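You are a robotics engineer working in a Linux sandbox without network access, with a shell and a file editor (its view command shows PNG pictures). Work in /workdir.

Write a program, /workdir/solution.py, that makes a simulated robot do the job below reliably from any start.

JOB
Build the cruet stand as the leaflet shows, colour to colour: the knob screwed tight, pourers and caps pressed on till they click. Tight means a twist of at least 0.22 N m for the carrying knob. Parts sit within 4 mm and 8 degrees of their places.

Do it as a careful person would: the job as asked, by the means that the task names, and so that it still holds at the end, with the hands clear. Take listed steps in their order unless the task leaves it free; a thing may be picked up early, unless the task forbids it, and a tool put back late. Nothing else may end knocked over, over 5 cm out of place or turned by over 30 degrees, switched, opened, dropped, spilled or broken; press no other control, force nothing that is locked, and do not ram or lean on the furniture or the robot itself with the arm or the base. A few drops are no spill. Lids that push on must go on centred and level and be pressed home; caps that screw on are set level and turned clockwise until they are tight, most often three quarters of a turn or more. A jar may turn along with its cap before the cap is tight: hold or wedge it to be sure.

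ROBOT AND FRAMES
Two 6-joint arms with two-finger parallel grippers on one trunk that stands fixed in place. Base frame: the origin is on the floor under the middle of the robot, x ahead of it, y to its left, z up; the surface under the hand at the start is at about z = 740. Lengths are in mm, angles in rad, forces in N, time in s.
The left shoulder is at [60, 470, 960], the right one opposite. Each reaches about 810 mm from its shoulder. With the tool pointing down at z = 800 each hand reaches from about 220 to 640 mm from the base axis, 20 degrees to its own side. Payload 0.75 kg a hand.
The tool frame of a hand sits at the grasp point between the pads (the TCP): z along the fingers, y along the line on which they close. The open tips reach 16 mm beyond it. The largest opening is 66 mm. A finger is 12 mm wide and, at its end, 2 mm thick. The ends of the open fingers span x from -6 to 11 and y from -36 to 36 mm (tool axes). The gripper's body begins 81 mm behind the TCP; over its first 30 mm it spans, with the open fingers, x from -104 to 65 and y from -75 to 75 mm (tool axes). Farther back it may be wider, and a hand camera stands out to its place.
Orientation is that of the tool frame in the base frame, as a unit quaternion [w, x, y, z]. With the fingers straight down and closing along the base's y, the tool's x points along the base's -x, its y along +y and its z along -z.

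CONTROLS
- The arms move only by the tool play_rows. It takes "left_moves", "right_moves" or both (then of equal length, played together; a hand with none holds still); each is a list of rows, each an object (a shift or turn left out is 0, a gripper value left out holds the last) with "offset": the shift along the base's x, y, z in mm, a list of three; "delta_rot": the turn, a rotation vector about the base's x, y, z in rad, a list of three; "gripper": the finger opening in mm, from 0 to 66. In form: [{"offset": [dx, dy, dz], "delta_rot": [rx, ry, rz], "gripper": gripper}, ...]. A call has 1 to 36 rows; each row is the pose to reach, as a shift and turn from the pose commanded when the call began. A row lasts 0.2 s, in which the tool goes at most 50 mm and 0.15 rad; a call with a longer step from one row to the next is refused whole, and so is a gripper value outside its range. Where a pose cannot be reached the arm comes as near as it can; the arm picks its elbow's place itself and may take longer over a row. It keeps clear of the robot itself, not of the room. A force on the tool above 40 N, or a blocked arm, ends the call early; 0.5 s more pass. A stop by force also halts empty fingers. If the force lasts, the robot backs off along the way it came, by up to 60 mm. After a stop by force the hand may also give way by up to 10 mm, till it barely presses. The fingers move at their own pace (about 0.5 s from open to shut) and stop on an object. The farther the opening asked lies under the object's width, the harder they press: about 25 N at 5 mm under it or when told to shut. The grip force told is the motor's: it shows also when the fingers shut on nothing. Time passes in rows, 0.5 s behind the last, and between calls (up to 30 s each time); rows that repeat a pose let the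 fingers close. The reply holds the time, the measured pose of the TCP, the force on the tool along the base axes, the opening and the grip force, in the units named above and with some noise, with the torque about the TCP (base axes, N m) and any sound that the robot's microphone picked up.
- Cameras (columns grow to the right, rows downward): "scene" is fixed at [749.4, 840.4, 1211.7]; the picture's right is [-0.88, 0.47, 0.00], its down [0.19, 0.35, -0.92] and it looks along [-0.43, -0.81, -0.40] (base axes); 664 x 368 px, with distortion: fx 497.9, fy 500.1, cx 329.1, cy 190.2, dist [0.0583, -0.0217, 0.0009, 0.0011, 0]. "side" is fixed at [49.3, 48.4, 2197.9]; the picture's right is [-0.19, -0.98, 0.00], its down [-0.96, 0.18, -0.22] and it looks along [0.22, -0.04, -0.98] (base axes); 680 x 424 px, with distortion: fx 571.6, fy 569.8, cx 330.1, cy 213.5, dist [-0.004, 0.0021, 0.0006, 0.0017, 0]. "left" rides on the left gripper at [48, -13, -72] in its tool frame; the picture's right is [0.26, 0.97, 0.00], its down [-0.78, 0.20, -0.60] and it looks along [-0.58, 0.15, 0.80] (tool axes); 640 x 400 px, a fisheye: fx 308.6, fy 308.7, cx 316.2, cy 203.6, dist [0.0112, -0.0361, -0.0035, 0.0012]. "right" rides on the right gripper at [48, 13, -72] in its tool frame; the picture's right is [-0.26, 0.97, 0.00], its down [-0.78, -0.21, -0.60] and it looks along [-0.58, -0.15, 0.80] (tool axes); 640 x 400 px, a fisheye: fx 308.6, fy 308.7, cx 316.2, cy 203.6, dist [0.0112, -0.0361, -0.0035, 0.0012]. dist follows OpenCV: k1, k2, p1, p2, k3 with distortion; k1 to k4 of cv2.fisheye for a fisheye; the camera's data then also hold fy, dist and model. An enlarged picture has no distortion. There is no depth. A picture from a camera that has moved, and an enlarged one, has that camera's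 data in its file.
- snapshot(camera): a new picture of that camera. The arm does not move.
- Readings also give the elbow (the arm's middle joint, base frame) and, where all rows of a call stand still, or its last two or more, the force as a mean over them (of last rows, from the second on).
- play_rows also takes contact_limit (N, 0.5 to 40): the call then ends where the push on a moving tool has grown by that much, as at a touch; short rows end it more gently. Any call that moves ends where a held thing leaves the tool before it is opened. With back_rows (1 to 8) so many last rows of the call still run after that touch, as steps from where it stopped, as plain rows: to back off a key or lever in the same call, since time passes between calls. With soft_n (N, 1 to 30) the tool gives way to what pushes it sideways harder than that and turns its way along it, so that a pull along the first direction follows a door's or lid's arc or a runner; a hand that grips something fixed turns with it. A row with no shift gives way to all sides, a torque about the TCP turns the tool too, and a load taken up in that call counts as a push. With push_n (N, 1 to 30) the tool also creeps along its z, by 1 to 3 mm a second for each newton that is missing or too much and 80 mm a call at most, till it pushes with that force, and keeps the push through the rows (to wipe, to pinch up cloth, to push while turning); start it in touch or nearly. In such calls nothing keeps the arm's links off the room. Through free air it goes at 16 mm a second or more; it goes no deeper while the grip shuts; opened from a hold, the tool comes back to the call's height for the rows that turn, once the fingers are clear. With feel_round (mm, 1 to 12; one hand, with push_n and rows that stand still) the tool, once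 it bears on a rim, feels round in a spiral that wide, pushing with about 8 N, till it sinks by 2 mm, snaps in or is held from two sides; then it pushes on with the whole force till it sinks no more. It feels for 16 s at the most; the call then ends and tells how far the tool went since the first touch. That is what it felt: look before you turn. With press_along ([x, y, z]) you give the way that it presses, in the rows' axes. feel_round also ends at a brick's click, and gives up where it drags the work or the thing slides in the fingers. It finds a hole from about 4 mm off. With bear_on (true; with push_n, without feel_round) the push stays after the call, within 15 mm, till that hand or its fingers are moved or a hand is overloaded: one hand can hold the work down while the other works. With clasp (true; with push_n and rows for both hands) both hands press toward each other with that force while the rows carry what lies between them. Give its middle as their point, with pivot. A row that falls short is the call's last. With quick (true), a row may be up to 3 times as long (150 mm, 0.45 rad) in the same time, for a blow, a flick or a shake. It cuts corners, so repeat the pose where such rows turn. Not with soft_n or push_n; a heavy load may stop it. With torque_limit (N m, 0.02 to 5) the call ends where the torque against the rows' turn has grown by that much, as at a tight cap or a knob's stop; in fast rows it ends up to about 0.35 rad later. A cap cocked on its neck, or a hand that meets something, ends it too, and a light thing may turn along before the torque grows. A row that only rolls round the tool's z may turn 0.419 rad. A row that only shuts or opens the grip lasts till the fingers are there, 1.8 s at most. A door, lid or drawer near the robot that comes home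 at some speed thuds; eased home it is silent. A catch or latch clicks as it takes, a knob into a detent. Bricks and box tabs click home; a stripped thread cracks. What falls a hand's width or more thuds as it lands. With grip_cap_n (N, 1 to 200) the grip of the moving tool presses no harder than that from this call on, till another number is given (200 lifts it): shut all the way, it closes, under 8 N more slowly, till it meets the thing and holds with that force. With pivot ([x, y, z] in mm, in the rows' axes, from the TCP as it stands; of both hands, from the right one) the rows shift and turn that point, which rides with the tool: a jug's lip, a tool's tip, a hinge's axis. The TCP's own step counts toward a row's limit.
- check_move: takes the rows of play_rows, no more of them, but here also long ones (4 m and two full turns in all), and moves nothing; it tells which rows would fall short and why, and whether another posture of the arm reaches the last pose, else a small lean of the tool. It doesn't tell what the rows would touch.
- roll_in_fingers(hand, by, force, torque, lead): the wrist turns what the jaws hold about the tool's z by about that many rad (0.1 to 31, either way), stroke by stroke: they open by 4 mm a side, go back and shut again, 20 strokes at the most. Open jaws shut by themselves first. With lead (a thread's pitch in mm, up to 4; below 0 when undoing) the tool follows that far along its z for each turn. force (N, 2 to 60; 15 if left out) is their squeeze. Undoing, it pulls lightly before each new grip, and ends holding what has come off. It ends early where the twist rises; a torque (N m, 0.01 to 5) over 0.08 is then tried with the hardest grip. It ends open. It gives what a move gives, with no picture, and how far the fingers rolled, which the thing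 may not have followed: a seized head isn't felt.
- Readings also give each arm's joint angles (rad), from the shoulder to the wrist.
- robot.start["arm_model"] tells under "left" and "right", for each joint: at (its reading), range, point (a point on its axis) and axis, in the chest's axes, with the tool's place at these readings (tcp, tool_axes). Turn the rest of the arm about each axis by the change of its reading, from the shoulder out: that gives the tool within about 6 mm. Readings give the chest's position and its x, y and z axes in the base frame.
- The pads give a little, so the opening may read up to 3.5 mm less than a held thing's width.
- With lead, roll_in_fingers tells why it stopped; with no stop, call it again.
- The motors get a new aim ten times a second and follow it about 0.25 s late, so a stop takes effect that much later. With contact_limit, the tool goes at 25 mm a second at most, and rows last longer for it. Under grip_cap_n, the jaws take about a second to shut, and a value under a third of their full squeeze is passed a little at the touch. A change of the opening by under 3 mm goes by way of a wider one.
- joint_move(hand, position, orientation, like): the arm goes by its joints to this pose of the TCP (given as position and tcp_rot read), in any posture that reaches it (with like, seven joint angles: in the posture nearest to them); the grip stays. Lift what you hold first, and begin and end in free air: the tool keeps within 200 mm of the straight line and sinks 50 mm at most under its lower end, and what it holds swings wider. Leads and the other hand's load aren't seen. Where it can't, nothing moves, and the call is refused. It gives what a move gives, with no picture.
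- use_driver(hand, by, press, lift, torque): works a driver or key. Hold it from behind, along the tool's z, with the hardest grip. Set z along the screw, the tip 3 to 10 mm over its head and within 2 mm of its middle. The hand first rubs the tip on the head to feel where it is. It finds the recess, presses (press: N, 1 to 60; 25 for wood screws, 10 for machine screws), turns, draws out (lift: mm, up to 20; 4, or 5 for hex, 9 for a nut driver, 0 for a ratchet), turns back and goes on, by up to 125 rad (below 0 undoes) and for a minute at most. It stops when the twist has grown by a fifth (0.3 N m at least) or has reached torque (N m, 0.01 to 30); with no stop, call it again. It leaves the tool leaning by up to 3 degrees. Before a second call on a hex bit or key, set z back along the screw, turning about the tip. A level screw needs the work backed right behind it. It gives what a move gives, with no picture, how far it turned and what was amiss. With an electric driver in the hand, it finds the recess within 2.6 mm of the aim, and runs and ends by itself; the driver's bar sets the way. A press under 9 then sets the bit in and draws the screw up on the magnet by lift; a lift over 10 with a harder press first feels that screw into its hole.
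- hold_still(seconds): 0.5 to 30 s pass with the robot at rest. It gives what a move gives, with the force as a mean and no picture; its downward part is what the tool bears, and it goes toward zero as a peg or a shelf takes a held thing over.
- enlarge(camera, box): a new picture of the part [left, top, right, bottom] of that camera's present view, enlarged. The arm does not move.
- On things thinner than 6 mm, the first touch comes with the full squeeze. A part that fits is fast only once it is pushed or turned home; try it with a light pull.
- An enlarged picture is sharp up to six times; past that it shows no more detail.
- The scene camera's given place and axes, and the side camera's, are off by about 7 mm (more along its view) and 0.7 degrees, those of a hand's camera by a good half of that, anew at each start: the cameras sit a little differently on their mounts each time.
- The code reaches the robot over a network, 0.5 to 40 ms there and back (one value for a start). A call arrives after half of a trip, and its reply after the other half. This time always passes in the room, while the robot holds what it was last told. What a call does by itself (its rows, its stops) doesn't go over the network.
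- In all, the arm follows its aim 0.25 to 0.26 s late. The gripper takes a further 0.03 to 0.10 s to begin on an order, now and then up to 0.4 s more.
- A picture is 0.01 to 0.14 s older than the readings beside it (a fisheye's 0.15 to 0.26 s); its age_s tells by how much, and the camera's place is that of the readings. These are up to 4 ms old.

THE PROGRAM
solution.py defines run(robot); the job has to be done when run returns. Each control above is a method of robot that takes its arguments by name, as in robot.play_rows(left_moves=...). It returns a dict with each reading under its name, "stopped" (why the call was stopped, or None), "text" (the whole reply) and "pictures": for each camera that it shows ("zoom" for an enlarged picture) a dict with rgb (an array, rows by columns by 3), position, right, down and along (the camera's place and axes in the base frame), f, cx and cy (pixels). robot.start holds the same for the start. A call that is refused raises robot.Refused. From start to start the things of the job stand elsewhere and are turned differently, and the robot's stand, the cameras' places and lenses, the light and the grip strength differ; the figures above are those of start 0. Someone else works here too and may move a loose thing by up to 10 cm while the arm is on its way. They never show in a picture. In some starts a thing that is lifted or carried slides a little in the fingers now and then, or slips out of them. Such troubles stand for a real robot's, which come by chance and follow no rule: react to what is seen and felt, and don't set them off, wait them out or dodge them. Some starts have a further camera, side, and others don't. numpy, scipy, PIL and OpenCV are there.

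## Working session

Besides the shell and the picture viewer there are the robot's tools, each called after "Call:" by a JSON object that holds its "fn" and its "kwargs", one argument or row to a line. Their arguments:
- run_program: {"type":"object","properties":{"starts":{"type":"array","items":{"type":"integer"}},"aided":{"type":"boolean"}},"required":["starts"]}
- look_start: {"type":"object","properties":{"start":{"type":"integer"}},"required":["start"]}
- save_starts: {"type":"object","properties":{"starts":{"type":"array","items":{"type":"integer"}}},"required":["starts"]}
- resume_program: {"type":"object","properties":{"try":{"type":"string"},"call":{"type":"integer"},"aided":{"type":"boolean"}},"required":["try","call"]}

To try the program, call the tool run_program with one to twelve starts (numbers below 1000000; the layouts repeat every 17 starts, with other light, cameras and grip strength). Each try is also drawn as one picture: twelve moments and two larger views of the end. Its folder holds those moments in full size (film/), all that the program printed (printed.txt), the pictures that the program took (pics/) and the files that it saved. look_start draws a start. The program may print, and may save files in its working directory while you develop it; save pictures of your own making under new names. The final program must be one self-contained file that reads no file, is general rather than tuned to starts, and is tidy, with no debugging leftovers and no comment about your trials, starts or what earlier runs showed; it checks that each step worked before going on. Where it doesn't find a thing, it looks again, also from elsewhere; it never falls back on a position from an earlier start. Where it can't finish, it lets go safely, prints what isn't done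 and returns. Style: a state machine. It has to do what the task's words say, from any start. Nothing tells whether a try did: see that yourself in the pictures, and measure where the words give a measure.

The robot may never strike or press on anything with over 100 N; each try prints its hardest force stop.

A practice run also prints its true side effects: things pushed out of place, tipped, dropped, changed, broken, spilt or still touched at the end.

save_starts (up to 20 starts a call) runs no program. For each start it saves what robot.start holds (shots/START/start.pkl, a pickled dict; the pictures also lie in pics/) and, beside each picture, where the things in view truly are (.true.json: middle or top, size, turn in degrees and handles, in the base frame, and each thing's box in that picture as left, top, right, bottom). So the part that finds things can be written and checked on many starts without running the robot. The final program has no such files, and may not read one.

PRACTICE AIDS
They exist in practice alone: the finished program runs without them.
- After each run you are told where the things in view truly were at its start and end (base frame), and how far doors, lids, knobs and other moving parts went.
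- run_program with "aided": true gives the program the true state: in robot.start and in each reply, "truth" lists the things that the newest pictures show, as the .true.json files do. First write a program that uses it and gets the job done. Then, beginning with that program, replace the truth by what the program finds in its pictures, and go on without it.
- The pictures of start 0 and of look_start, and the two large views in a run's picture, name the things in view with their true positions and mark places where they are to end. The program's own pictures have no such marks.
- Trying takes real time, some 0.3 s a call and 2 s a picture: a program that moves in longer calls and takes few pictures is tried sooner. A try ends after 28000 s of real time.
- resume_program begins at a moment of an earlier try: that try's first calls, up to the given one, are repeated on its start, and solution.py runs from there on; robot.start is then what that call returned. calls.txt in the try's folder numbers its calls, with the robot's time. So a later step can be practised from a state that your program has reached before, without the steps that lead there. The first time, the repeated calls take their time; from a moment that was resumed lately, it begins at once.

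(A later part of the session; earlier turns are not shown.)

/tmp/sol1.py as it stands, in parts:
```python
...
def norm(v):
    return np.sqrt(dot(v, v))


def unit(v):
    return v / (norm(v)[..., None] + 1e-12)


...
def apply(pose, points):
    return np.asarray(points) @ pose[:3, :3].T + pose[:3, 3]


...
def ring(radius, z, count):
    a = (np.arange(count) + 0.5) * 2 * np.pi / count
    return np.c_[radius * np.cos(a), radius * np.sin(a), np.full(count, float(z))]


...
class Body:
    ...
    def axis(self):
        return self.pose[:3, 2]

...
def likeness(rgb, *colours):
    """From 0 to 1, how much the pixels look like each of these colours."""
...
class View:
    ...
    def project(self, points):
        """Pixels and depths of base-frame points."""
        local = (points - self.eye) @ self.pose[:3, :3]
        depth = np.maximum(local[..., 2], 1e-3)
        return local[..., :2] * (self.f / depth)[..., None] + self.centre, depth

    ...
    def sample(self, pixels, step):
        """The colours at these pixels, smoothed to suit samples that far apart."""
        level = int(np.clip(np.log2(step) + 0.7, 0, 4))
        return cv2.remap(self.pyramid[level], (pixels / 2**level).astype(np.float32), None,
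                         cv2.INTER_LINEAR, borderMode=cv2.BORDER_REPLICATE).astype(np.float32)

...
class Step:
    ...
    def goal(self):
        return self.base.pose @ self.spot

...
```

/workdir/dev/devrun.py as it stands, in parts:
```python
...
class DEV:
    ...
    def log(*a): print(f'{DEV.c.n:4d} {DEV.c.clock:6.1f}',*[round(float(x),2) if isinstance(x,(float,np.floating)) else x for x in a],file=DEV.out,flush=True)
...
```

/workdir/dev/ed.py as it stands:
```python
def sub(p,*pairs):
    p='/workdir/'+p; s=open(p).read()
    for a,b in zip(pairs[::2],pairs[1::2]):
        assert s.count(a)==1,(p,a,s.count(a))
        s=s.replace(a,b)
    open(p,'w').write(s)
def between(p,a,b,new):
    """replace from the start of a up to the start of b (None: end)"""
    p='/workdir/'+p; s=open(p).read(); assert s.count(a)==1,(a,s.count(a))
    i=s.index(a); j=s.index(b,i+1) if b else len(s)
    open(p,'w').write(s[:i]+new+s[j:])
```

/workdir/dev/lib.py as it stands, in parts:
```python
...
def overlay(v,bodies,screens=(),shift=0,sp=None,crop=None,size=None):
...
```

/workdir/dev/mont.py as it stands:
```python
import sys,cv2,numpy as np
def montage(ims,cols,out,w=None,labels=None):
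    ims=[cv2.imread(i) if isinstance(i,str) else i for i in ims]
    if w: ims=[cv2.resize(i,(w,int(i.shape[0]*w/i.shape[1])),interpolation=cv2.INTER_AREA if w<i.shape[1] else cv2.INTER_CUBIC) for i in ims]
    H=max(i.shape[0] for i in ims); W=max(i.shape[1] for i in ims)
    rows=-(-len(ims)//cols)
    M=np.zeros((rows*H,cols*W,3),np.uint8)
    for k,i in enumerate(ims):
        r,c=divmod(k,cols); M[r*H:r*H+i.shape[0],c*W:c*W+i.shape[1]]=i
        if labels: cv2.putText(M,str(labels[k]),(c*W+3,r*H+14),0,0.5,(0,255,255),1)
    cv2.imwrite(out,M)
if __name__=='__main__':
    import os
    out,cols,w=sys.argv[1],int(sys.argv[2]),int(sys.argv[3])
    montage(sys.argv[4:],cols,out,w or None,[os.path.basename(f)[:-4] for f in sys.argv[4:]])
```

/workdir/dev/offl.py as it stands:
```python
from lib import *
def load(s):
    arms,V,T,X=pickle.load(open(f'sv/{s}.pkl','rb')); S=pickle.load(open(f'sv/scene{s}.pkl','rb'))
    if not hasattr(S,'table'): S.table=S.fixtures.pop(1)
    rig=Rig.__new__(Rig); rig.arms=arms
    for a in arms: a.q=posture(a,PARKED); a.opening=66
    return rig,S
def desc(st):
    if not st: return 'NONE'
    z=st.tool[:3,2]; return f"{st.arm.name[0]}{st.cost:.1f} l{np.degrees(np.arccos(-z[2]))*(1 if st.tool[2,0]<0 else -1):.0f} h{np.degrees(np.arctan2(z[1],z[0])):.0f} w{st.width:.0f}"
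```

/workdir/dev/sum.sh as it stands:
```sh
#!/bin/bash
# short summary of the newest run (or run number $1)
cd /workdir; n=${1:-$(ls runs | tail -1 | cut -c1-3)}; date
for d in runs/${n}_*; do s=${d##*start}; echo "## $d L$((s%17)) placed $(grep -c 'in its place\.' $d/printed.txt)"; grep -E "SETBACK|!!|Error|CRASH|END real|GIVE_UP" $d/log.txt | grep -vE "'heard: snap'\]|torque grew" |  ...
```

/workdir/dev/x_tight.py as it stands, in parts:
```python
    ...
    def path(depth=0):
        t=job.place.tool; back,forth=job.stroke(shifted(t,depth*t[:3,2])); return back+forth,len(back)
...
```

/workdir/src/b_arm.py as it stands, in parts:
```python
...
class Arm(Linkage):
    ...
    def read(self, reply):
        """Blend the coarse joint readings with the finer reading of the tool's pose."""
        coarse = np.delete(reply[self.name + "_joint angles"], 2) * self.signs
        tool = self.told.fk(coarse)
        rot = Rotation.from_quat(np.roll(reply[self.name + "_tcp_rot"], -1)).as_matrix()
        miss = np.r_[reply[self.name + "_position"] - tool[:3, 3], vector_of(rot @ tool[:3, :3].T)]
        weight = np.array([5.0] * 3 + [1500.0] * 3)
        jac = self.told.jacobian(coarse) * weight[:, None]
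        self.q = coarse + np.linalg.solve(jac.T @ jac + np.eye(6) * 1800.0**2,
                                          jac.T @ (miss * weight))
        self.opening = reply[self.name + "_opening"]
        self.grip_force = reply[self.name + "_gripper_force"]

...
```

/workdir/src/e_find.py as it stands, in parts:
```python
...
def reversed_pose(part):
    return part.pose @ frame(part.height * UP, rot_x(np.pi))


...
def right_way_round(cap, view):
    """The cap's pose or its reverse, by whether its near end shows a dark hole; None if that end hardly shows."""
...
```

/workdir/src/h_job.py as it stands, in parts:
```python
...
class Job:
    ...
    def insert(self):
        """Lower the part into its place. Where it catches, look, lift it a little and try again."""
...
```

Call:
{"fn": "run_program", "kwargs": {
  "starts": [253,254,255,257]
}}

```text
start 253: the program ran to its end; ended at 1792 s after 1408 calls; force stops 0; side effects: none; picture: runs/023_start253/film.png
truly, at the start (base frame, mm): cruet stand middle [502.0, 12.0, 823.0], turned -88.0 degrees; olive oil cruet middle [499.0, 349.0, 810.0], turned 171.0 degrees; sesame oil cruet middle [398.0, 176.0, 810.0], turned 25.0 degrees; wine vinegar cruet middle [707.0, 358.0, 764.0], turned -92.0 degrees; cider vinegar cruet middle [531.0, 179.0, 810.0], turned -90.0 degrees; beech column middle [516.0, 295.0, 799.0], turned -90.0 degrees; neck guard middle [534.0, -200.0, 756.0], turned -90.0 degrees; beech collar middle [406.0, 421.0, 754.0], turned -65.0 degrees; brass washer middle [371.0, 295.0, 757.0], turned -90.0 degrees; carrying knob middle [424.0, 322.0, 782.0], turned -143.0 degrees; green pourer middle [456.0, -408.0, 768.0], turned 2.0 degrees; yellow pourer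 middle [335.0, 14.0, 768.0], turned -175.0 degrees; red pourer middle [298.0, -284.0, 768.0], turned -88.0 degrees; blue pourer middle [325.0, 61.0, 768.0], turned -33.0 degrees; green dust cap middle [330.0, -233.0, 757.0], turned -45.0 degrees; yellow dust cap middle [341.0, -165.0, 757.0], turned 150.0 degrees
truly, at the end (base frame, mm): cruet stand middle [503.0, 12.0, 823.0], turned -88.0 degrees; olive oil cruet middle [500.0, 73.0, 820.0], turned -158.0 degrees; sesame oil cruet middle [442.0, 10.0, 820.0], turned 86.0 degrees; wine vinegar cruet middle [505.0, -48.0, 820.0], turned 37.0 degrees; cider vinegar cruet middle [562.0, 14.0, 820.0], turned 161.0 degrees; beech column middle [502.0, 12.0, 809.0], turned -82.0 degrees; neck guard middle [502.0, 12.0, 869.0], turned 2.0 degrees; beech collar middle [502.0, 12.0, 883.0], turned 51.0 degrees; brass washer middle [502.0, 12.0, 890.0], turned 156.0 degrees; carrying knob middle [503.0, 12.0, 925.0], turned -89.0 degrees; green pourer middle [500.0, 73.0, 895.0], turned -133.0 degrees; yellow pourer middle [442.0, 10.0, 895.0], turned -126.0 degrees; red pourer middle [505.0, -48.0, 895.0], turned 132.0 degrees; blue pourer middle [562.0, 14.0, 895.0], turned 10.0 degrees; green dust cap middle [500.0, 73.0, 920.0], turned 90.0 degrees; yellow dust cap middle [442.0, 10.0, 920.0], turned -153.0 degrees
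The red cruet is in its place.
The blue cruet is in its place.
The yellow cruet is in its place.
The green cruet is in its place.
The column is in its place.
The guard is in its place.
The collar is in its place.
The washer is in its place.
The knob is in its place.
The green pourer is in its place.
The blue pourer is in its place.
The yellow pourer is in its place.
The red pourer is in its place.
The green cap is in its place.
The blue cap is in its place.
The yellow cap is in its place.
Setback: the red cap does not go in
Setback: the red cap does not go in
Setback: the red cap does not go in
Setback: the red cap does not go in
Setback: the red cap does not go in
Setback: the red cap does not go in
The red cap is in its place.

start 254: the program ran to its end; ended at 1285 s after 915 calls; force stops 0; side effects: none; picture: runs/023_start254/film.png
truly, at the start (base frame, mm): cruet stand middle [474.0, 1.0, 823.0], turned -91.0 degrees; olive oil cruet middle [314.0, 356.0, 810.0], turned 141.0 degrees; sesame oil cruet middle [246.0, 210.0, 802.0], turned -66.0 degrees; wine vinegar cruet middle [540.0, 167.0, 810.0], turned 34.0 degrees; cider vinegar cruet middle [699.0, 334.0, 802.0], turned -115.0 degrees; beech column middle [466.0, 245.0, 799.0], turned -90.0 degrees; neck guard middle [484.0, -250.0, 756.0], turned -90.0 degrees; beech collar middle [391.0, 256.0, 754.0], turned -118.0 degrees; brass washer middle [321.0, 245.0, 757.0], turned -90.0 degrees; carrying knob middle [287.0, 104.0, 774.0], turned 18.0 degrees; green pourer middle [433.0, -443.0, 768.0], turned 70.0 degrees; yellow pourer middle [462.0, -390.0, 776.0], turned -49.0 degrees; red pourer middle [248.0, -372.0, 768.0], turned 89.0 degrees; blue pourer middle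 [326.0, -174.0, 776.0], turned 18.0 degrees; green dust cap middle [376.0, -536.0, 749.0], turned 140.0 degrees; yellow dust cap middle [334.0, -260.0, 757.0], turned -15.0 degrees
truly, at the end (base frame, mm): cruet stand middle [474.0, 1.0, 823.0], turned -91.0 degrees; olive oil cruet middle [475.0, 62.0, 820.0], turned -151.0 degrees; sesame oil cruet middle [414.0, 2.0, 820.0], turned 53.0 degrees; wine vinegar cruet middle [473.0, -59.0, 820.0], turned -6.0 degrees; cider vinegar cruet middle [534.0, 0.0, 820.0], turned -154.0 degrees; beech column middle [474.0, 2.0, 809.0], turned -80.0 degrees; neck guard middle [474.0, 1.0, 869.0], turned -1.0 degrees; beech collar middle [474.0, 2.0, 883.0], turned 142.0 degrees; brass washer middle [474.0, 1.0, 890.0], turned 107.0 degrees; carrying knob middle [474.0, 1.0, 925.0], turned 79.0 degrees; green pourer middle [475.0, 62.0, 895.0], turned -61.0 degrees; yellow pourer middle [414.0, 2.0, 895.0], turned 89.0 degrees; red pourer middle [473.0, -59.0, 895.0], turned -39.0 degrees; blue pourer middle [534.0, 0.0, 895.0], turned -53.0 degrees; green dust cap middle [475.0, 62.0, 920.0], turned -15.0 degrees; yellow dust cap middle [414.0, 2.0, 920.0], turned -125.0 degrees
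The red cruet is in its place.
The blue cruet is in its place.
The yellow cruet is in its place.
The green cruet is in its place.
The column is in its place.
The guard is in its place.
The collar is in its place.
The washer is in its place.
The knob is in its place.
The green pourer is in its place.
The blue pourer is in its place.
The yellow pourer is in its place.
The red pourer is in its place.
The green cap is in its place.
The blue cap is in its place.
The yellow cap is in its place.
The red cap is in its place.

start 255: the program ran to its end; ended at 1312 s after 902 calls; force stops 0; side effects: none; picture: runs/023_start255/film.png
truly, at the start (base frame, mm): cruet stand middle [436.0, 30.0, 823.0], turned -90.0 degrees; olive oil cruet middle [567.0, 406.0, 810.0], turned -167.0 degrees; sesame oil cruet middle [290.0, 372.0, 810.0], turned 30.0 degrees; wine vinegar cruet middle [486.0, 454.0, 802.0], turned -69.0 degrees; cider vinegar cruet middle [555.0, 245.0, 810.0], turned -159.0 degrees; beech column middle [466.0, 295.0, 799.0], turned -90.0 degrees; neck guard middle [491.0, -218.0, 756.0], turned -93.0 degrees; beech collar middle [275.0, 226.0, 754.0], turned -108.0 degrees; brass washer middle [321.0, 295.0, 757.0], turned -90.0 degrees; carrying knob middle [250.0, 97.0, 774.0], turned -106.0 degrees; green pourer middle [309.0, 53.0, 768.0], turned 175.0 degrees; yellow pourer middle [319.0, -250.0, 761.0], turned 116.0 degrees; red pourer middle [303.0, -369.0, 776.0], turned 47.0 degrees; blue pourer middle [302.0, -63.0, 768.0], turned -39.0 degrees; green dust cap middle [415.0, -359.0, 757.0], turned 57.0 degrees; yellow dust cap middle [246.0, -235.0, 749.0], turned 146.0 degrees
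truly, at the end (base frame, mm): cruet stand middle [436.0, 30.0, 823.0], turned -90.0 degrees; olive oil cruet middle [436.0, 90.0, 820.0], turned 154.0 degrees; sesame oil cruet middle [376.0, 30.0, 820.0], turned -145.0 degrees; wine vinegar cruet middle [436.0, -30.0, 820.0], turned 28.0 degrees; cider vinegar cruet middle [496.0, 29.0, 820.0], turned -158.0 degrees; beech column middle [436.0, 30.0, 809.0], turned -72.0 degrees; neck guard middle [436.0, 30.0, 869.0], turned 0.0 degrees; beech collar middle [436.0, 30.0, 883.0], turned 56.0 degrees; brass washer middle [436.0, 30.0, 890.0], turned 52.0 degrees; carrying knob middle [436.0, 30.0, 925.0], turned -15.0 degrees; green pourer middle [436.0, 90.0, 895.0], turned 116.0 degrees; yellow pourer middle [376.0, 30.0, 895.0], turned -89.0 degrees; red pourer middle [436.0, -30.0, 895.0], turned -76.0 degrees; blue pourer middle [496.0, 29.0, 895.0], turned -76.0 degrees; green dust cap middle [436.0, 90.0, 920.0], turned 180.0 degrees; yellow dust cap middle [376.0, 30.0, 920.0], turned 2.0 degrees
The red cruet is in its place.
The blue cruet is in its place.
The yellow cruet is in its place.
The green cruet is in its place.
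The column is in its place.
The guard is in its place.
The collar is in its place.
The washer is in its place.
The knob is in its place.
The green pourer is in its place.
The blue pourer is in its place.
The yellow pourer is in its place.
The red pourer is in its place.
The green cap is in its place.
The blue cap is in its place.
The yellow cap is in its place.
The red cap is in its place.

start 257: the program ran to its end; ended at 1605 s after 1170 calls; force stops 0; side effects: none; picture: runs/023_start257/film.png
truly, at the start (base frame, mm): cruet stand middle [447.0, -52.0, 823.0], turned 88.0 degrees; olive oil cruet middle [367.0, 405.0, 764.0], turned 5.0 degrees; sesame oil cruet middle [490.0, 101.0, 810.0], turned 89.0 degrees; wine vinegar cruet middle [700.0, 312.0, 764.0], turned -90.0 degrees; cider vinegar cruet middle [547.0, 251.0, 810.0], turned 82.0 degrees; beech column middle [516.0, 195.0, 799.0], turned -90.0 degrees; neck guard middle [505.0, -326.0, 756.0], turned -2.0 degrees; beech collar middle [600.0, 158.0, 754.0], turned 97.0 degrees; brass washer middle [371.0, 195.0, 757.0], turned -90.0 degrees; carrying knob middle [596.0, -13.0, 774.0], turned 148.0 degrees; green pourer middle [365.0, -377.0, 776.0], turned 175.0 degrees; yellow pourer middle [295.0, -140.0, 768.0], turned -138.0 degrees; red pourer middle [283.0, -303.0, 768.0], turned 32.0 degrees; blue pourer middle [405.0, -500.0, 768.0], turned 164.0 degrees; green dust cap middle [317.0, -495.0, 749.0], turned 85.0 degrees; yellow dust cap middle [555.0, -490.0, 749.0], turned -3.0 degrees
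truly, at the end (base frame, mm): cruet stand middle [447.0, -53.0, 823.0], turned 87.0 degrees; olive oil cruet middle [444.0, -113.0, 820.0], turned -161.0 degrees; sesame oil cruet middle [507.0, -57.0, 820.0], turned -19.0 degrees; wine vinegar cruet middle [450.0, 6.0, 820.0], turned 147.0 degrees; cider vinegar cruet middle [387.0, -49.0, 820.0], turned 93.0 degrees; beech column middle [447.0, -53.0, 809.0], turned -77.0 degrees; neck guard middle [447.0, -53.0, 869.0], turned -3.0 degrees; beech collar middle [447.0, -53.0, 883.0], turned 49.0 degrees; brass washer middle [447.0, -53.0, 890.0], turned -30.0 degrees; carrying knob middle [447.0, -53.0, 925.0], turned 128.0 degrees; green pourer middle [444.0, -113.0, 895.0], turned 124.0 degrees; yellow pourer middle [507.0, -57.0, 895.0], turned 147.0 degrees; red pourer middle [450.0, 6.0, 895.0], turned -143.0 degrees; blue pourer middle [387.0, -49.0, 895.0], turned 110.0 degrees; green dust cap middle [444.0, -113.0, 920.0], turned 135.0 degrees; yellow dust cap middle [507.0, -57.0, 920.0], turned 18.0 degrees
The green cruet is in its place.
The yellow cruet is in its place.
The blue cruet is in its place.
The red cruet is in its place.
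The column is in its place.
Setback: the guard is not to be seen
Setback: stopped in row 9 (right hand): the held thing left the tool; the commanded pose is now the measured one
The guard is in its place.
The collar is in its place.
The washer is in its place.
The knob is in its place.
The red pourer is in its place.
The yellow pourer is in its place.
The blue pourer is in its place.
The green pourer is in its place.
The red cap is in its place.
The yellow cap is in its place.
The blue cap is in its place.
The green cap is in its place.
```

```bash
cd /workdir; dev/sum.sh | cut -c1-110; grep -h "twists" runs/023_*/log.txt
```

```text
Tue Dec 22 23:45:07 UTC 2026
## runs/023_start253 L15 placed 17
 974 1327.8 SETBACK the red cap does not go in
1033 1375.5 SETBACK the red cap does not go in
1092 1423.8 SETBACK the red cap does not go in
1202 1563.2 SETBACK the red cap does not go in
1262 1616.0 SETBACK the red cap does not go in
1320 1667.7 SETBACK the red cap does not go in
1408 1792.3 END real 1812.9 cpu 168.57 {'joint_move': array([34. , 27.6]), 'hold_still': array([206. , 147.9])
## runs/023_start254 L16 placed 17
 915 1284.7 END real 1292.22 cpu 125.75 {'joint_move': array([34. , 27.7]), 'hold_still': array([154. ,  95.1]
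## runs/023_start255 L0 placed 17
 902 1311.6 END real 1339.5 cpu 174.78 {'joint_move': array([34. , 26.4]), 'hold_still': array([154. ,  93.9])
## runs/023_start257 L2 placed 17
 342  428.2 SETBACK the guard is not to be seen
 444  558.2 !! play_rows ['stopped in row 9 (right hand): the held thing left the tool; the commanded pose is 
 446  559.7 SETBACK stopped in row 9 (right hand): the held thing left the tool; the commanded pose is now the
1170 1605.2 END real 1514.29 cpu 186.0 {'joint_move': array([36. , 27.3]), 'hold_still': array([226. , 122.7])
 591  866.2 twists 0.32 [0.51]
 555  841.0 twists 0.37 [0.48]
 562  894.6 twists 0.17 [0.62]
 816 1156.3 twists 0.42 [0.33]
 820 1162.9 twists 0.42 [0.33, 0.15]
 824 1169.4 twists 0.42 [0.33, 0.15, 0.17]
 828 1176.4 twists 0.42 [0.33, 0.15, 0.17, 0.22]
```

```bash
cd /workdir; awk '$1>=790 && $1<=830' runs/023_start257/log.txt | sed 's/left_/l/g;s/right_/r/g;s/gripper_force/g/g;s/opening/o/g' | tr -d "'(),"| cut -c1-200; grep -h " twist " runs/023_start255/log.txt | sed 's/left_/l/g;s/right_/r/g;s/gripper_force/g/g;s/opening/o/g' | tr -d "'(),"; awk '$1>=895' runs/023_start253/log.txt | grep -E "look|pick|place|gate . 1|gate 12 1|reach|closed" | cut -c1-120; ls runs/023_start253/look | awk '$1>"0895"' | grep -E "look.jpg|reach.jpg"
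```

```text
 792 1085.2 closed 33.1 21.4 34
 793 1094.7 stroke 168 [-0.7  0.9  0.4] 0.22
 796 1102.5 closed 32.6 21.7 34
 797 1108.9 stroke 168 [-0.8  1.   0.4] 0.18
 800 1116.7 closed 32.8 22.1 34
 801 1123.5 !! play_rows [stopped in row 20 right hand: the torque grew by the amount asked; the commanded pose is now the measured one]
 803 1125.0 == TIGHTEN knob real 1111
 807 1135.0 twister r0.0 l70 h107 w0
 809 1142.2 twister l0.0 l48 h-62 w0
 812 1149.5 twist lforce [-11.9 10.4 0.2] lmoment [-0.11 -0.03 0.16] lo 49.8 lg 0.1 rforce [10.8 6.4 -5.1] rmoment [0.01 0.1 0.14] ro 49.7 rg 0.0
 813 1151.3 twist lforce [12.1 -12.2 -1.9] lmoment [0.14 0.12 -0.09] lo 49.8 lg 0.0 rforce [-12.5 -5.2 3.2] rmoment [-0.04 -0.17 -0.16] ro 49.7 rg 0.1
 815 1154.3 twist lforce [-12.2 9.6 -0.6] lmoment [0.02 0.01 0.29] lo 32.5 lg 22.2 rforce [12.2 6.5 -5.5] rmoment [0.02 0.16 0.33] ro 21.1 rg 21.9
 816 1156.3 twists 0.42 [0.33]
 817 1158.0 twist lforce [12.1 -13.0 -2.3] lmoment [0.16 0.12 -0.14] lo 49.8 lg 0.0 rforce [-12.0 -4.5 1.9] rmoment [0.07 -0.13 -0.14] ro 50.0 rg 0.1
 819 1160.9 twist lforce [-12.5 11.6 0.0] lmoment [-0.03 -0.25 0.35] lo 32.8 lg 22.2 rforce [10.7 5.3 -5.2] rmoment [-0.04 0.05 0.13] ro 20.9 rg 21.9
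 820 1162.9 twists 0.42 [0.33 0.15]
 821 1164.6 twist lforce [6.1 -5.8 -2.8] lmoment [-0.09 -0.12 -0.02] lo 50.0 lg 0.1 rforce [-11.9 -5.6 3.3] rmoment [0.08 -0.14 -0.16] ro 49.9 rg 0.1
 823 1167.5 twist lforce [-11.5 10.5 0.2] lmoment [0.02 -0.17 0.21] lo 32.8 lg 21.8 rforce [15.9 11.6 -5.4] rmoment [0.12 -0.03 0.31] ro 20.2 rg 22.1
 824 1169.4 twists 0.42 [0.33 0.15 0.17]
 825 1171.2 twist lforce [11.7 -12.6 -1.8] lmoment [0.12 0.12 -0.12] lo 50.1 lg 0.0 rforce [-12.1 -5.2 1.6] rmoment [0.04 -0.07 -0.15] ro 50.2 rg 0.0
 827 1174.4 twist lforce [-11.3 9.0 -0.5] lmoment [-0.06 -0.04 0.28] lo 33.0 lg 22.2 rforce [14.5 10.7 -6.7] rmoment [0.09 0.05 0.3] ro 19.9 rg 22.3
 828 1176.4 twists 0.42 [0.33 0.15 0.17 0.22]
 830 1185.8 == COME_BACK knob real 1159
 830 1185.8 watch l-0.7 l43 h-80 w0
 558  887.8 twist lforce [-9.0 8.2 -0.6] lmoment [0.02 -0.11 0.11] lo 49.6 lg 0.0 rforce [8.7 6.9 -4.4] rmoment [-0.12 0.01 -0.01] ro 49.5 rg 0.0
 559  889.6 twist lforce [11.5 -9.8 -0.2] lmoment [0.14 0.15 -0.09] lo 49.6 lg 0.0 rforce [-13.2 -9.7 2.9] rmoment [0.12 -0.09 -0.13] ro 49.5 rg 0.1
 561  892.6 twist lforce [-11.3 9.4 -0.2] lmoment [-0.08 -0.25 0.58] lo 32.5 lg 28.4 rforce [10.2 7.7 -3.6] rmoment [-0.07 0.03 0.11] ro 21.1 rg 27.4
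 897 1247.0 closed 12.7 32.7 14
 908 1261.6 look | red cap m0.84 d[ 0.  -0.6 -1.3] t91.0 | link [0. 0. 0.]
 908 1261.6 pick r3.4 l-31 h-96 w14 True
 911 1270.5 reach | red cap m0.83/0.83/0.80 d[0.  0.4 0.3] t90.4 | link [-0.  -0.  -0.1]
 916 1275.9 closed 13.1 33.0 14
 917 1277.4 place r1.1 l60 h92 w14
 939 1299.1 gate 12 1 [ -0.2  -1.1 -12. ]
 975 1329.6 place r1.2 l59 h86 w14
 997 1346.2 gate 12 1 [ -0.7  -0.8 -12. ]
1034 1377.3 place r1.1 l60 h92 w14
1056 1393.8 gate 12 1 [ -1.   -0.9 -12.1]
1110 1454.4 look | red cap m0.85 d[ 4.   4.3 -0.2] t0.2 | link [0. 0. 0.]
1110 1454.4 pick r3.4 l-40 h100 w14 False
1113 1464.0 reach | red cap m0.83/0.78/0.86 d[-0.8 -0.1  0. ] t179.9 | link [ 0.7 -0.  -1. ]
1119 1470.2 closed 13.0 33.0 14
1134 1492.2 look | red cap m0.81 d[-1.8  2.1 -0.5] t90.1 | link [0. 0. 0.]
1134 1492.2 pick r3.5 l-36 h92 w14 True
1137 1500.7 reach | red cap m0.84/0.85/0.79 d[-0.1 -0.9 -0.3] t90.2 | link [0.3 0.  0.5]
1143 1507.0 closed 12.9 33.4 14
1144 1508.5 place r1.1 l55 h0 w14
1166 1532.2 gate 12 1 [ -1.9  -0.7 -12.1]
1203 1565.2 place r1.1 l53 h81 w14
1225 1586.0 gate 12 1 [  0.1  -1.7 -12.1]
1263 1617.8 place r1.1 l54 h3 w14
1285 1639.0 gate 12 1 [ -1.1  -1.7 -12. ]
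1339 1699.0 look | red cap m0.81 d[ 1.3  2.4 -0.1] t0.0 | link [0. 0. 0.]
1339 1699.0 pick l3.4 l-40 h-130 w14 False
1342 1710.1 reach | red cap m0.86/0.86/0.85 d[-0.3  0.2 -0.3] t179.5 | link [-0.3 -0.4 -0. ]
1347 1715.4 closed 12.9 32.8 14
1362 1738.3 look | red cap m0.80 d[1.5 0.3 1.9] t91.6 | link [0. 0. 0.]
1362 1738.3 pick l3.4 l-13 h-5 w14 True
1365 1744.6 reach | red cap m0.80/0.77/0.82 d[-0.1 -3.9 -2. ] t89.5 | link [-0.3 -0.1  2.1]
1374 1753.6 closed 13.3 33.1 14
1375 1755.2 place l1.3 l81 h0 w14
1395 1778.7 gate 12 1 [ 0.4  0.2 -5.5]
0908_look.jpg
0911_reach.jpg
1110_look.jpg
1113_reach.jpg
1134_look.jpg
1137_reach.jpg
1339_look.jpg
1342_reach.jpg
1362_look.jpg
1365_reach.jpg
```

```bash
cd /workdir/dev; cat > q.py <<'EOF'
from lib import *
ims=[]
for n in ('0908','1110','1134','1339','1362'):
    views,bodies,before,screens,sh=pickle.load(open(f'../runs/023_start253/look/{n}_look.pkl','rb')); cap=bodies[0]; view=views[0]
    facing = cap.axis @ unit(view.eye - cap.middle)
    points = np.array([ring(radius, cap.height * (facing > 0), 16) for radius in (2.6, 5.0)])
    middle, rim = view.sample(view.project(apply(cap.pose, points))[0], 2) * view.arm.gain
    print(n,round(facing,2),np.log((rim.max(1)+12)/(middle.max(1)+12)),rim.mean(0).round(),middle.mean(0).round())
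    ims.append(overlay(view,[],crop=(cap.middle,15),size=240))
cv2.imwrite('a.png',np.hstack(ims))
EOF
python q.py
```

```text
0908 0.71 [-0.28 -0.35 -0.26  0.05  0.13  0.15 -0.3  -0.55 -0.58 -0.5   0.07 -0.05 -0.05 -0.13 -0.49 -0.53] [52. 14. 12.] [67. 13. 10.]
1110 0.68 [ 0.14  0.19  0.3   0.6   0.87  0.81  0.26 -0.49 -0.24 -0.14  0.12  0.6   0.62  0.43  0.18  0.12] [155.  40.  32.] [111.  32.  26.]
1134 -0.72 [-0.02  0.07  0.07  0.08  0.09  0.12  0.27  0.2   0.16  0.25  0.14  0.07  0.08  0.07  0.   -0.03] [81. 33. 23.] [72. 27. 18.]
1339 0.88 [0.5  0.55 0.61 0.61 0.55 0.39 0.12 0.05 0.25 0.44 0.59 0.58 0.53 0.5  0.44 0.44] [115.  28.  21.] [68. 19. 18.]
1362 -0.78 [0.24 0.22 0.19 0.14 0.09 0.11 0.2  0.4  0.56 0.71 0.82 0.75 0.7  0.49 0.4  0.27] [105.  41.  34.] [68. 28. 24.]
```

View /workdir/dev/a.png

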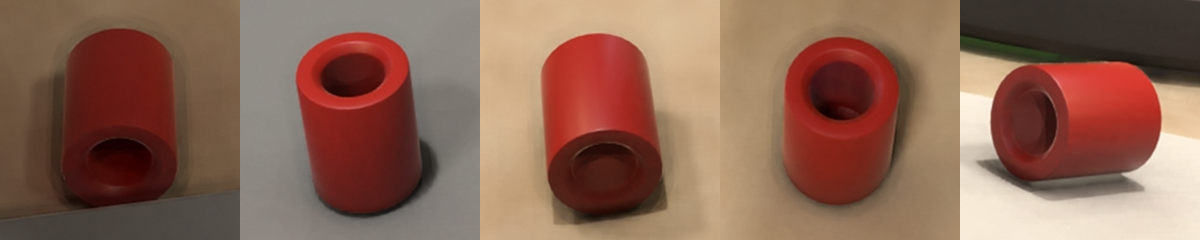

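```bash
cd /workdir/dev; cat > t13.py <<'EOF'
from offl import *
o=[]
for f in sorted(glob.glob('../runs/0[12]*/look/*_look.pkl')+glob.glob('../runs/0[12]*/look/*_reach.pkl')+glob.glob('../runs/0[12]*/look/*_check.pkl')):
    if f[8:11]<'019': continue
    views,bodies,before,screens,sh=pickle.load(open(f,'rb')); cap=bodies[0]
    if cap.kind=='cap' and cap.match>.5:
        view=views[-1]; facing = cap.axis @ unit(view.eye - cap.middle)
        points = np.array([ring(radius, cap.height * (facing > 0), 16) for radius in np.linspace(1,5.2,15)])
        rgb = view.sample(view.project(apply(cap.pose, points)-sh[-1])[0], 0.4*view.f/norm(view.eye-cap.middle)) * view.arm.gain
        shown=likeness(rgb[-1],cap.colour)[0]>.5
        if abs(facing)<.4 or shown.sum()<7: continue
        L=np.log(rgb.sum(2)+36)[:,shown]; L=L-np.linspace(L[0],L[-1],15)
        o.append((round(float(np.median(np.ptp(L,axis=0))),3),f[17:20]+f[26:32],'lying' if cap.axis[2]<.9 else '',round(float(facing),1)))
o.sort(); print(len(o),[x[0] for x in o[::10]]); print(*o[-22:],sep='\n'); print([x for x in o if x[2]])
EOF
python t13.py
```

```text
142 [0.005, 0.008, 0.011, 0.012, 0.013, 0.014, 0.016, 0.017, 0.019, 0.02, 0.024, 0.027, 0.032, 0.074, 0.628]
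(0.032, '2380878_c', '', 0.4)
(0.034, '2421034_r', '', 1.0)
(0.037, '2510846_r', '', 1.0)
(0.037, '2550740_r', '', 1.0)
(0.039, '2530806_c', '', 0.5)
(0.041, '2420992_r', '', 1.0)
(0.042, '2471446_c', '', 0.5)
(0.042, '2571125_c', '', 0.5)
(0.045, '2430840_c', '', 0.7)
(0.045, '2510795_c', '', 0.5)
(0.074, '2430950_r', '', 1.0)
(0.167, '2530908_l', 'lying', 0.7)
(0.168, '2531134_l', 'lying', -0.7)
(0.213, '2531362_l', 'lying', -0.8)
(0.292, '2531110_l', '', 0.7)
(0.299, '2531339_l', '', 0.9)
(0.332, '2520897_r', 'lying', -0.5)
(0.374, '2520894_l', 'lying', -0.8)
(0.466, '2420901_l', 'lying', -0.8)
(0.524, '2531113_r', 'lying', -1.0)
(0.628, '2430855_l', 'lying', -0.8)
(0.814, '2531342_r', 'lying', -1.0)
[(0.013, '2500887_l', 'lying', 0.8), (0.167, '2530908_l', 'lying', 0.7), (0.168, '2531134_l', 'lying', -0.7), (0.213, '2531362_l', 'lying', -0.8), (0.332, '2520897_r', 'lying', -0.5), (0.374, '2520894_l', 'lying', -0.8), (0.466, '2420901_l', 'lying', -0.8), (0.524, '2531113_r', 'lying', -1.0), (0.628, '2430855_l', 'lying', -0.8), (0.814, '2531342_r', 'lying', -1.0)]
```

```bash
cd /workdir; python - <<'EOF'
import sys; sys.path.insert(0,'/workdir/dev')
from ed import *
between('src/e_find.py','def right_way_round','def find_leaflet','''def right_way_round(cap, view):
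    """The cap's pose or its reverse, by whether its near end is smooth or hollow; None if that end hardly shows."""
    sight = view.eye - cap.middle
    facing = cap.axis @ unit(sight)
    spokes = np.array([ring(radius, cap.height * (facing > 0), 16) for radius in np.linspace(1, 5.2, 15)])
    rgb = view.sample(view.project(apply(cap.pose, spokes))[0], 0.4 * view.f / norm(sight)) * view.arm.gain
    shades = np.log(rgb.sum(2) + 36)[:, likeness(rgb[-1], cap.colour)[0] > 0.5]
    if abs(facing) < 0.4 or shades.shape[1] < 7:
        return cap.pose if cap.axis[2] > 0.9 else None
    hollow = np.median(np.ptp(shades - np.linspace(shades[0], shades[-1], len(shades)), axis=0)) > 0.095
    return reversed_pose(cap) if hollow == (facing > 0) else cap.pose


''')
EOF
cd dev; cat > q.py <<'EOF'
from lib import *
for r in ('023_start257','023_start255','022_start250'):
    arms,M=pickle.load(open(f'../runs/{r}/moves.pkl','rb')); A={a.name:a for a in arms}
    T=[m for m in M if m['state']=='TIGHTEN']; n0=T[0]['n']
    ck=max(int(os.path.basename(f)[:-4]) for f in glob.glob(f'../runs/{r}/ck/*') if int(os.path.basename(f)[:-4])<n0)
    job=pickle.load(open(f'../runs/{r}/ck/{ck}.pkl','rb')); ax=job.step.goal[:3,3]; print(r)
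    for nm in A:
        print(nm,*[f"{m['n']}{(apply(A[nm].fk(m['q']),PAD)-ax).round(1)}" for m in T if m['arm']==nm and norm(apply(A[nm].fk(m['q']),PAD)-ax)<80])
EOF
python q.py; cd ..; grep -h "check | knob" runs/02[23]_*/log.txt | sed 's/|.*|//'
```

```text
023_start257
left 811[-0.7  0.1 58. ] 812[ 0.4  0.2 60.8] 813[ 0.6  0.4 55.4] 814[-0.5  0.1 55.4] 815[-0.6  0.9 55.7] 816[ 0.   0.3 56.8] 817[-1.5  0.1 55.7] 818[-0.6  0.7 55.6] 819[-0.8 -0.4 56.4] 820[-0.3 -0.1 55.9] 821[-0.2  1.7 55.3] 822[-1.7  1.2 55.1] 823[-0.5 -0.7 55.8] 824[-0.4 -0.2 55.1] 825[ 0.4  0.5 55.9] 826[-0.7 -0.1 55.9] 827[-0.6 -0.9 56.4] 828[-1.  -0.9 56.4]
right 804[ 2.4 -1.  59.1] 805[ 2.5 -1.1 59.2] 808[ 0.9 -0.6 74.4] 809[ 1.3 -0.4 13.6] 812[-0.1  0.4 13.9] 813[ 0.1  1.6 16.8] 814[-0.6  1.2 16.2] 815[-0.2  0.4 15.7] 816[-0.4  0.6 15.9] 817[ 0.5  1.3 16. ] 818[-0.7  1.  15.8] 819[-0.7  1.4 15.5] 820[-0.7  1.4 15.4] 821[-0.4  1.8 17.1] 822[-1.6  1.7 16.9] 823[-0.6  4.1 17. ] 824[-1.5  4.7 16.6] 825[ 0.5  1.9 16.5] 826[-1.2  1.4 16.1] 827[-0.6  4.1 15.9] 828[-0.4  4.1 15.9]
023_start255
left 550[-0.7  0.4 59.7] 551[-1.1  0.4 59.9] 557[-1.1 -0.5 57.6] 558[-0.2 -1.  59.5] 559[ 0.9 -0.1 56.5] 560[ 0.4  0.4 55.8] 561[ 0.1  0.5 56.2] 562[ 0.1  0.5 55.8]
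right 554[-0.7  1.  77.8] 555[-0.3  0.5 16.1] 558[ 0.2  0.2 13.6] 559[ 0.3  0.8 17.7] 560[-0.1  0.6 17. ] 561[-0.4  0.6 16.5] 562[-0.6  0.5 16.7]
022_start250
left 619[ 0.2  0.3 75.7] 620[ 1.   0.3 15.9] 623[ 0.2 -0.  17.3] 624[ 0.3  0.1 11. ] 625[-1.9 -0.6 11. ] 626[-2.  -0.7 10.8] 627[-0.6 -1.5 15. ] 628[ 0.2  0.2 10.9] 629[-1.9 -0.9 10.6] 630[-2.  -1.4 10.8] 631[-1.  -0.9 12.5]
right 615[ 0.   0.5 59.3] 616[ 0.3  0.6 59.6] 622[ 0.2  0.7 58.3] 623[ 0.1  0.5 56. ] 624[ 1.   0.  60.3] 625[-0.3  0.3 60.3] 626[-0.3  0.6 60.3] 627[-0.7  0.3 59.8] 628[ 0.4  0.3 59.5] 629[-0.3  0.6 59.6] 630[ 0.   1.4 59.6] 631[-2.4 -0.  56.4]
 479  626.9 check  link [ 0.2  1.7 -0.5]
 559  888.6 check  link [0.5 2.3 0.8]
 556  677.9 check  link [1.6 1.9 0. ]
 640  939.7 check  link [0.6 2.5 0.1]
 472  596.6 check  link [ 0.2 -3.2  0.9]
 548  850.8 check  link [ 1.2 -2.6  0.7]
 577  733.8 check  link [0.6 1.6 0.4]
 649  991.5 check  link [0.7 1.9 0.9]
 500  606.2 check  link [ 0.2 -2.5  0. ]
 600  885.6 check  link [-0.  -2.2  0.8]
 472  566.8 check  link [0.3 2.3 0.7]
 564  860.2 check  link [-0.3 -1.5  1.1]
 495  664.6 check  link [-0.7 -2.7 -0. ]
 571  913.0 check  link [-0.9 -2.9 -0.2]
 749  928.8 check  link [ 0.7  3.  -0.4]
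 837 1195.2 check  link [-0.4  1.9  0.5]
```

```bash
cd /workdir; wc -l src/*.py; ls runs | tail -20
```

```text
   108 src/a_head.py
   135 src/b_arm.py
   257 src/b_shapes.py
    67 src/b_zparts.py
   197 src/c_view.py
   122 src/c_zfit.py
   211 src/d_rig.py
   239 src/e_find.py
   103 src/f_scene.py
   411 src/g_plan.py
   627 src/h_job.py
  2477 total
018_start230
019_start238
019_start239
019_start240
020_start241
020_start242
020_start243
020_start244
021_start245
021_start246
021_start247
021_start248
022_start249
022_start250
022_start251
022_start252
023_start253
023_start254
023_start255
023_start257
```

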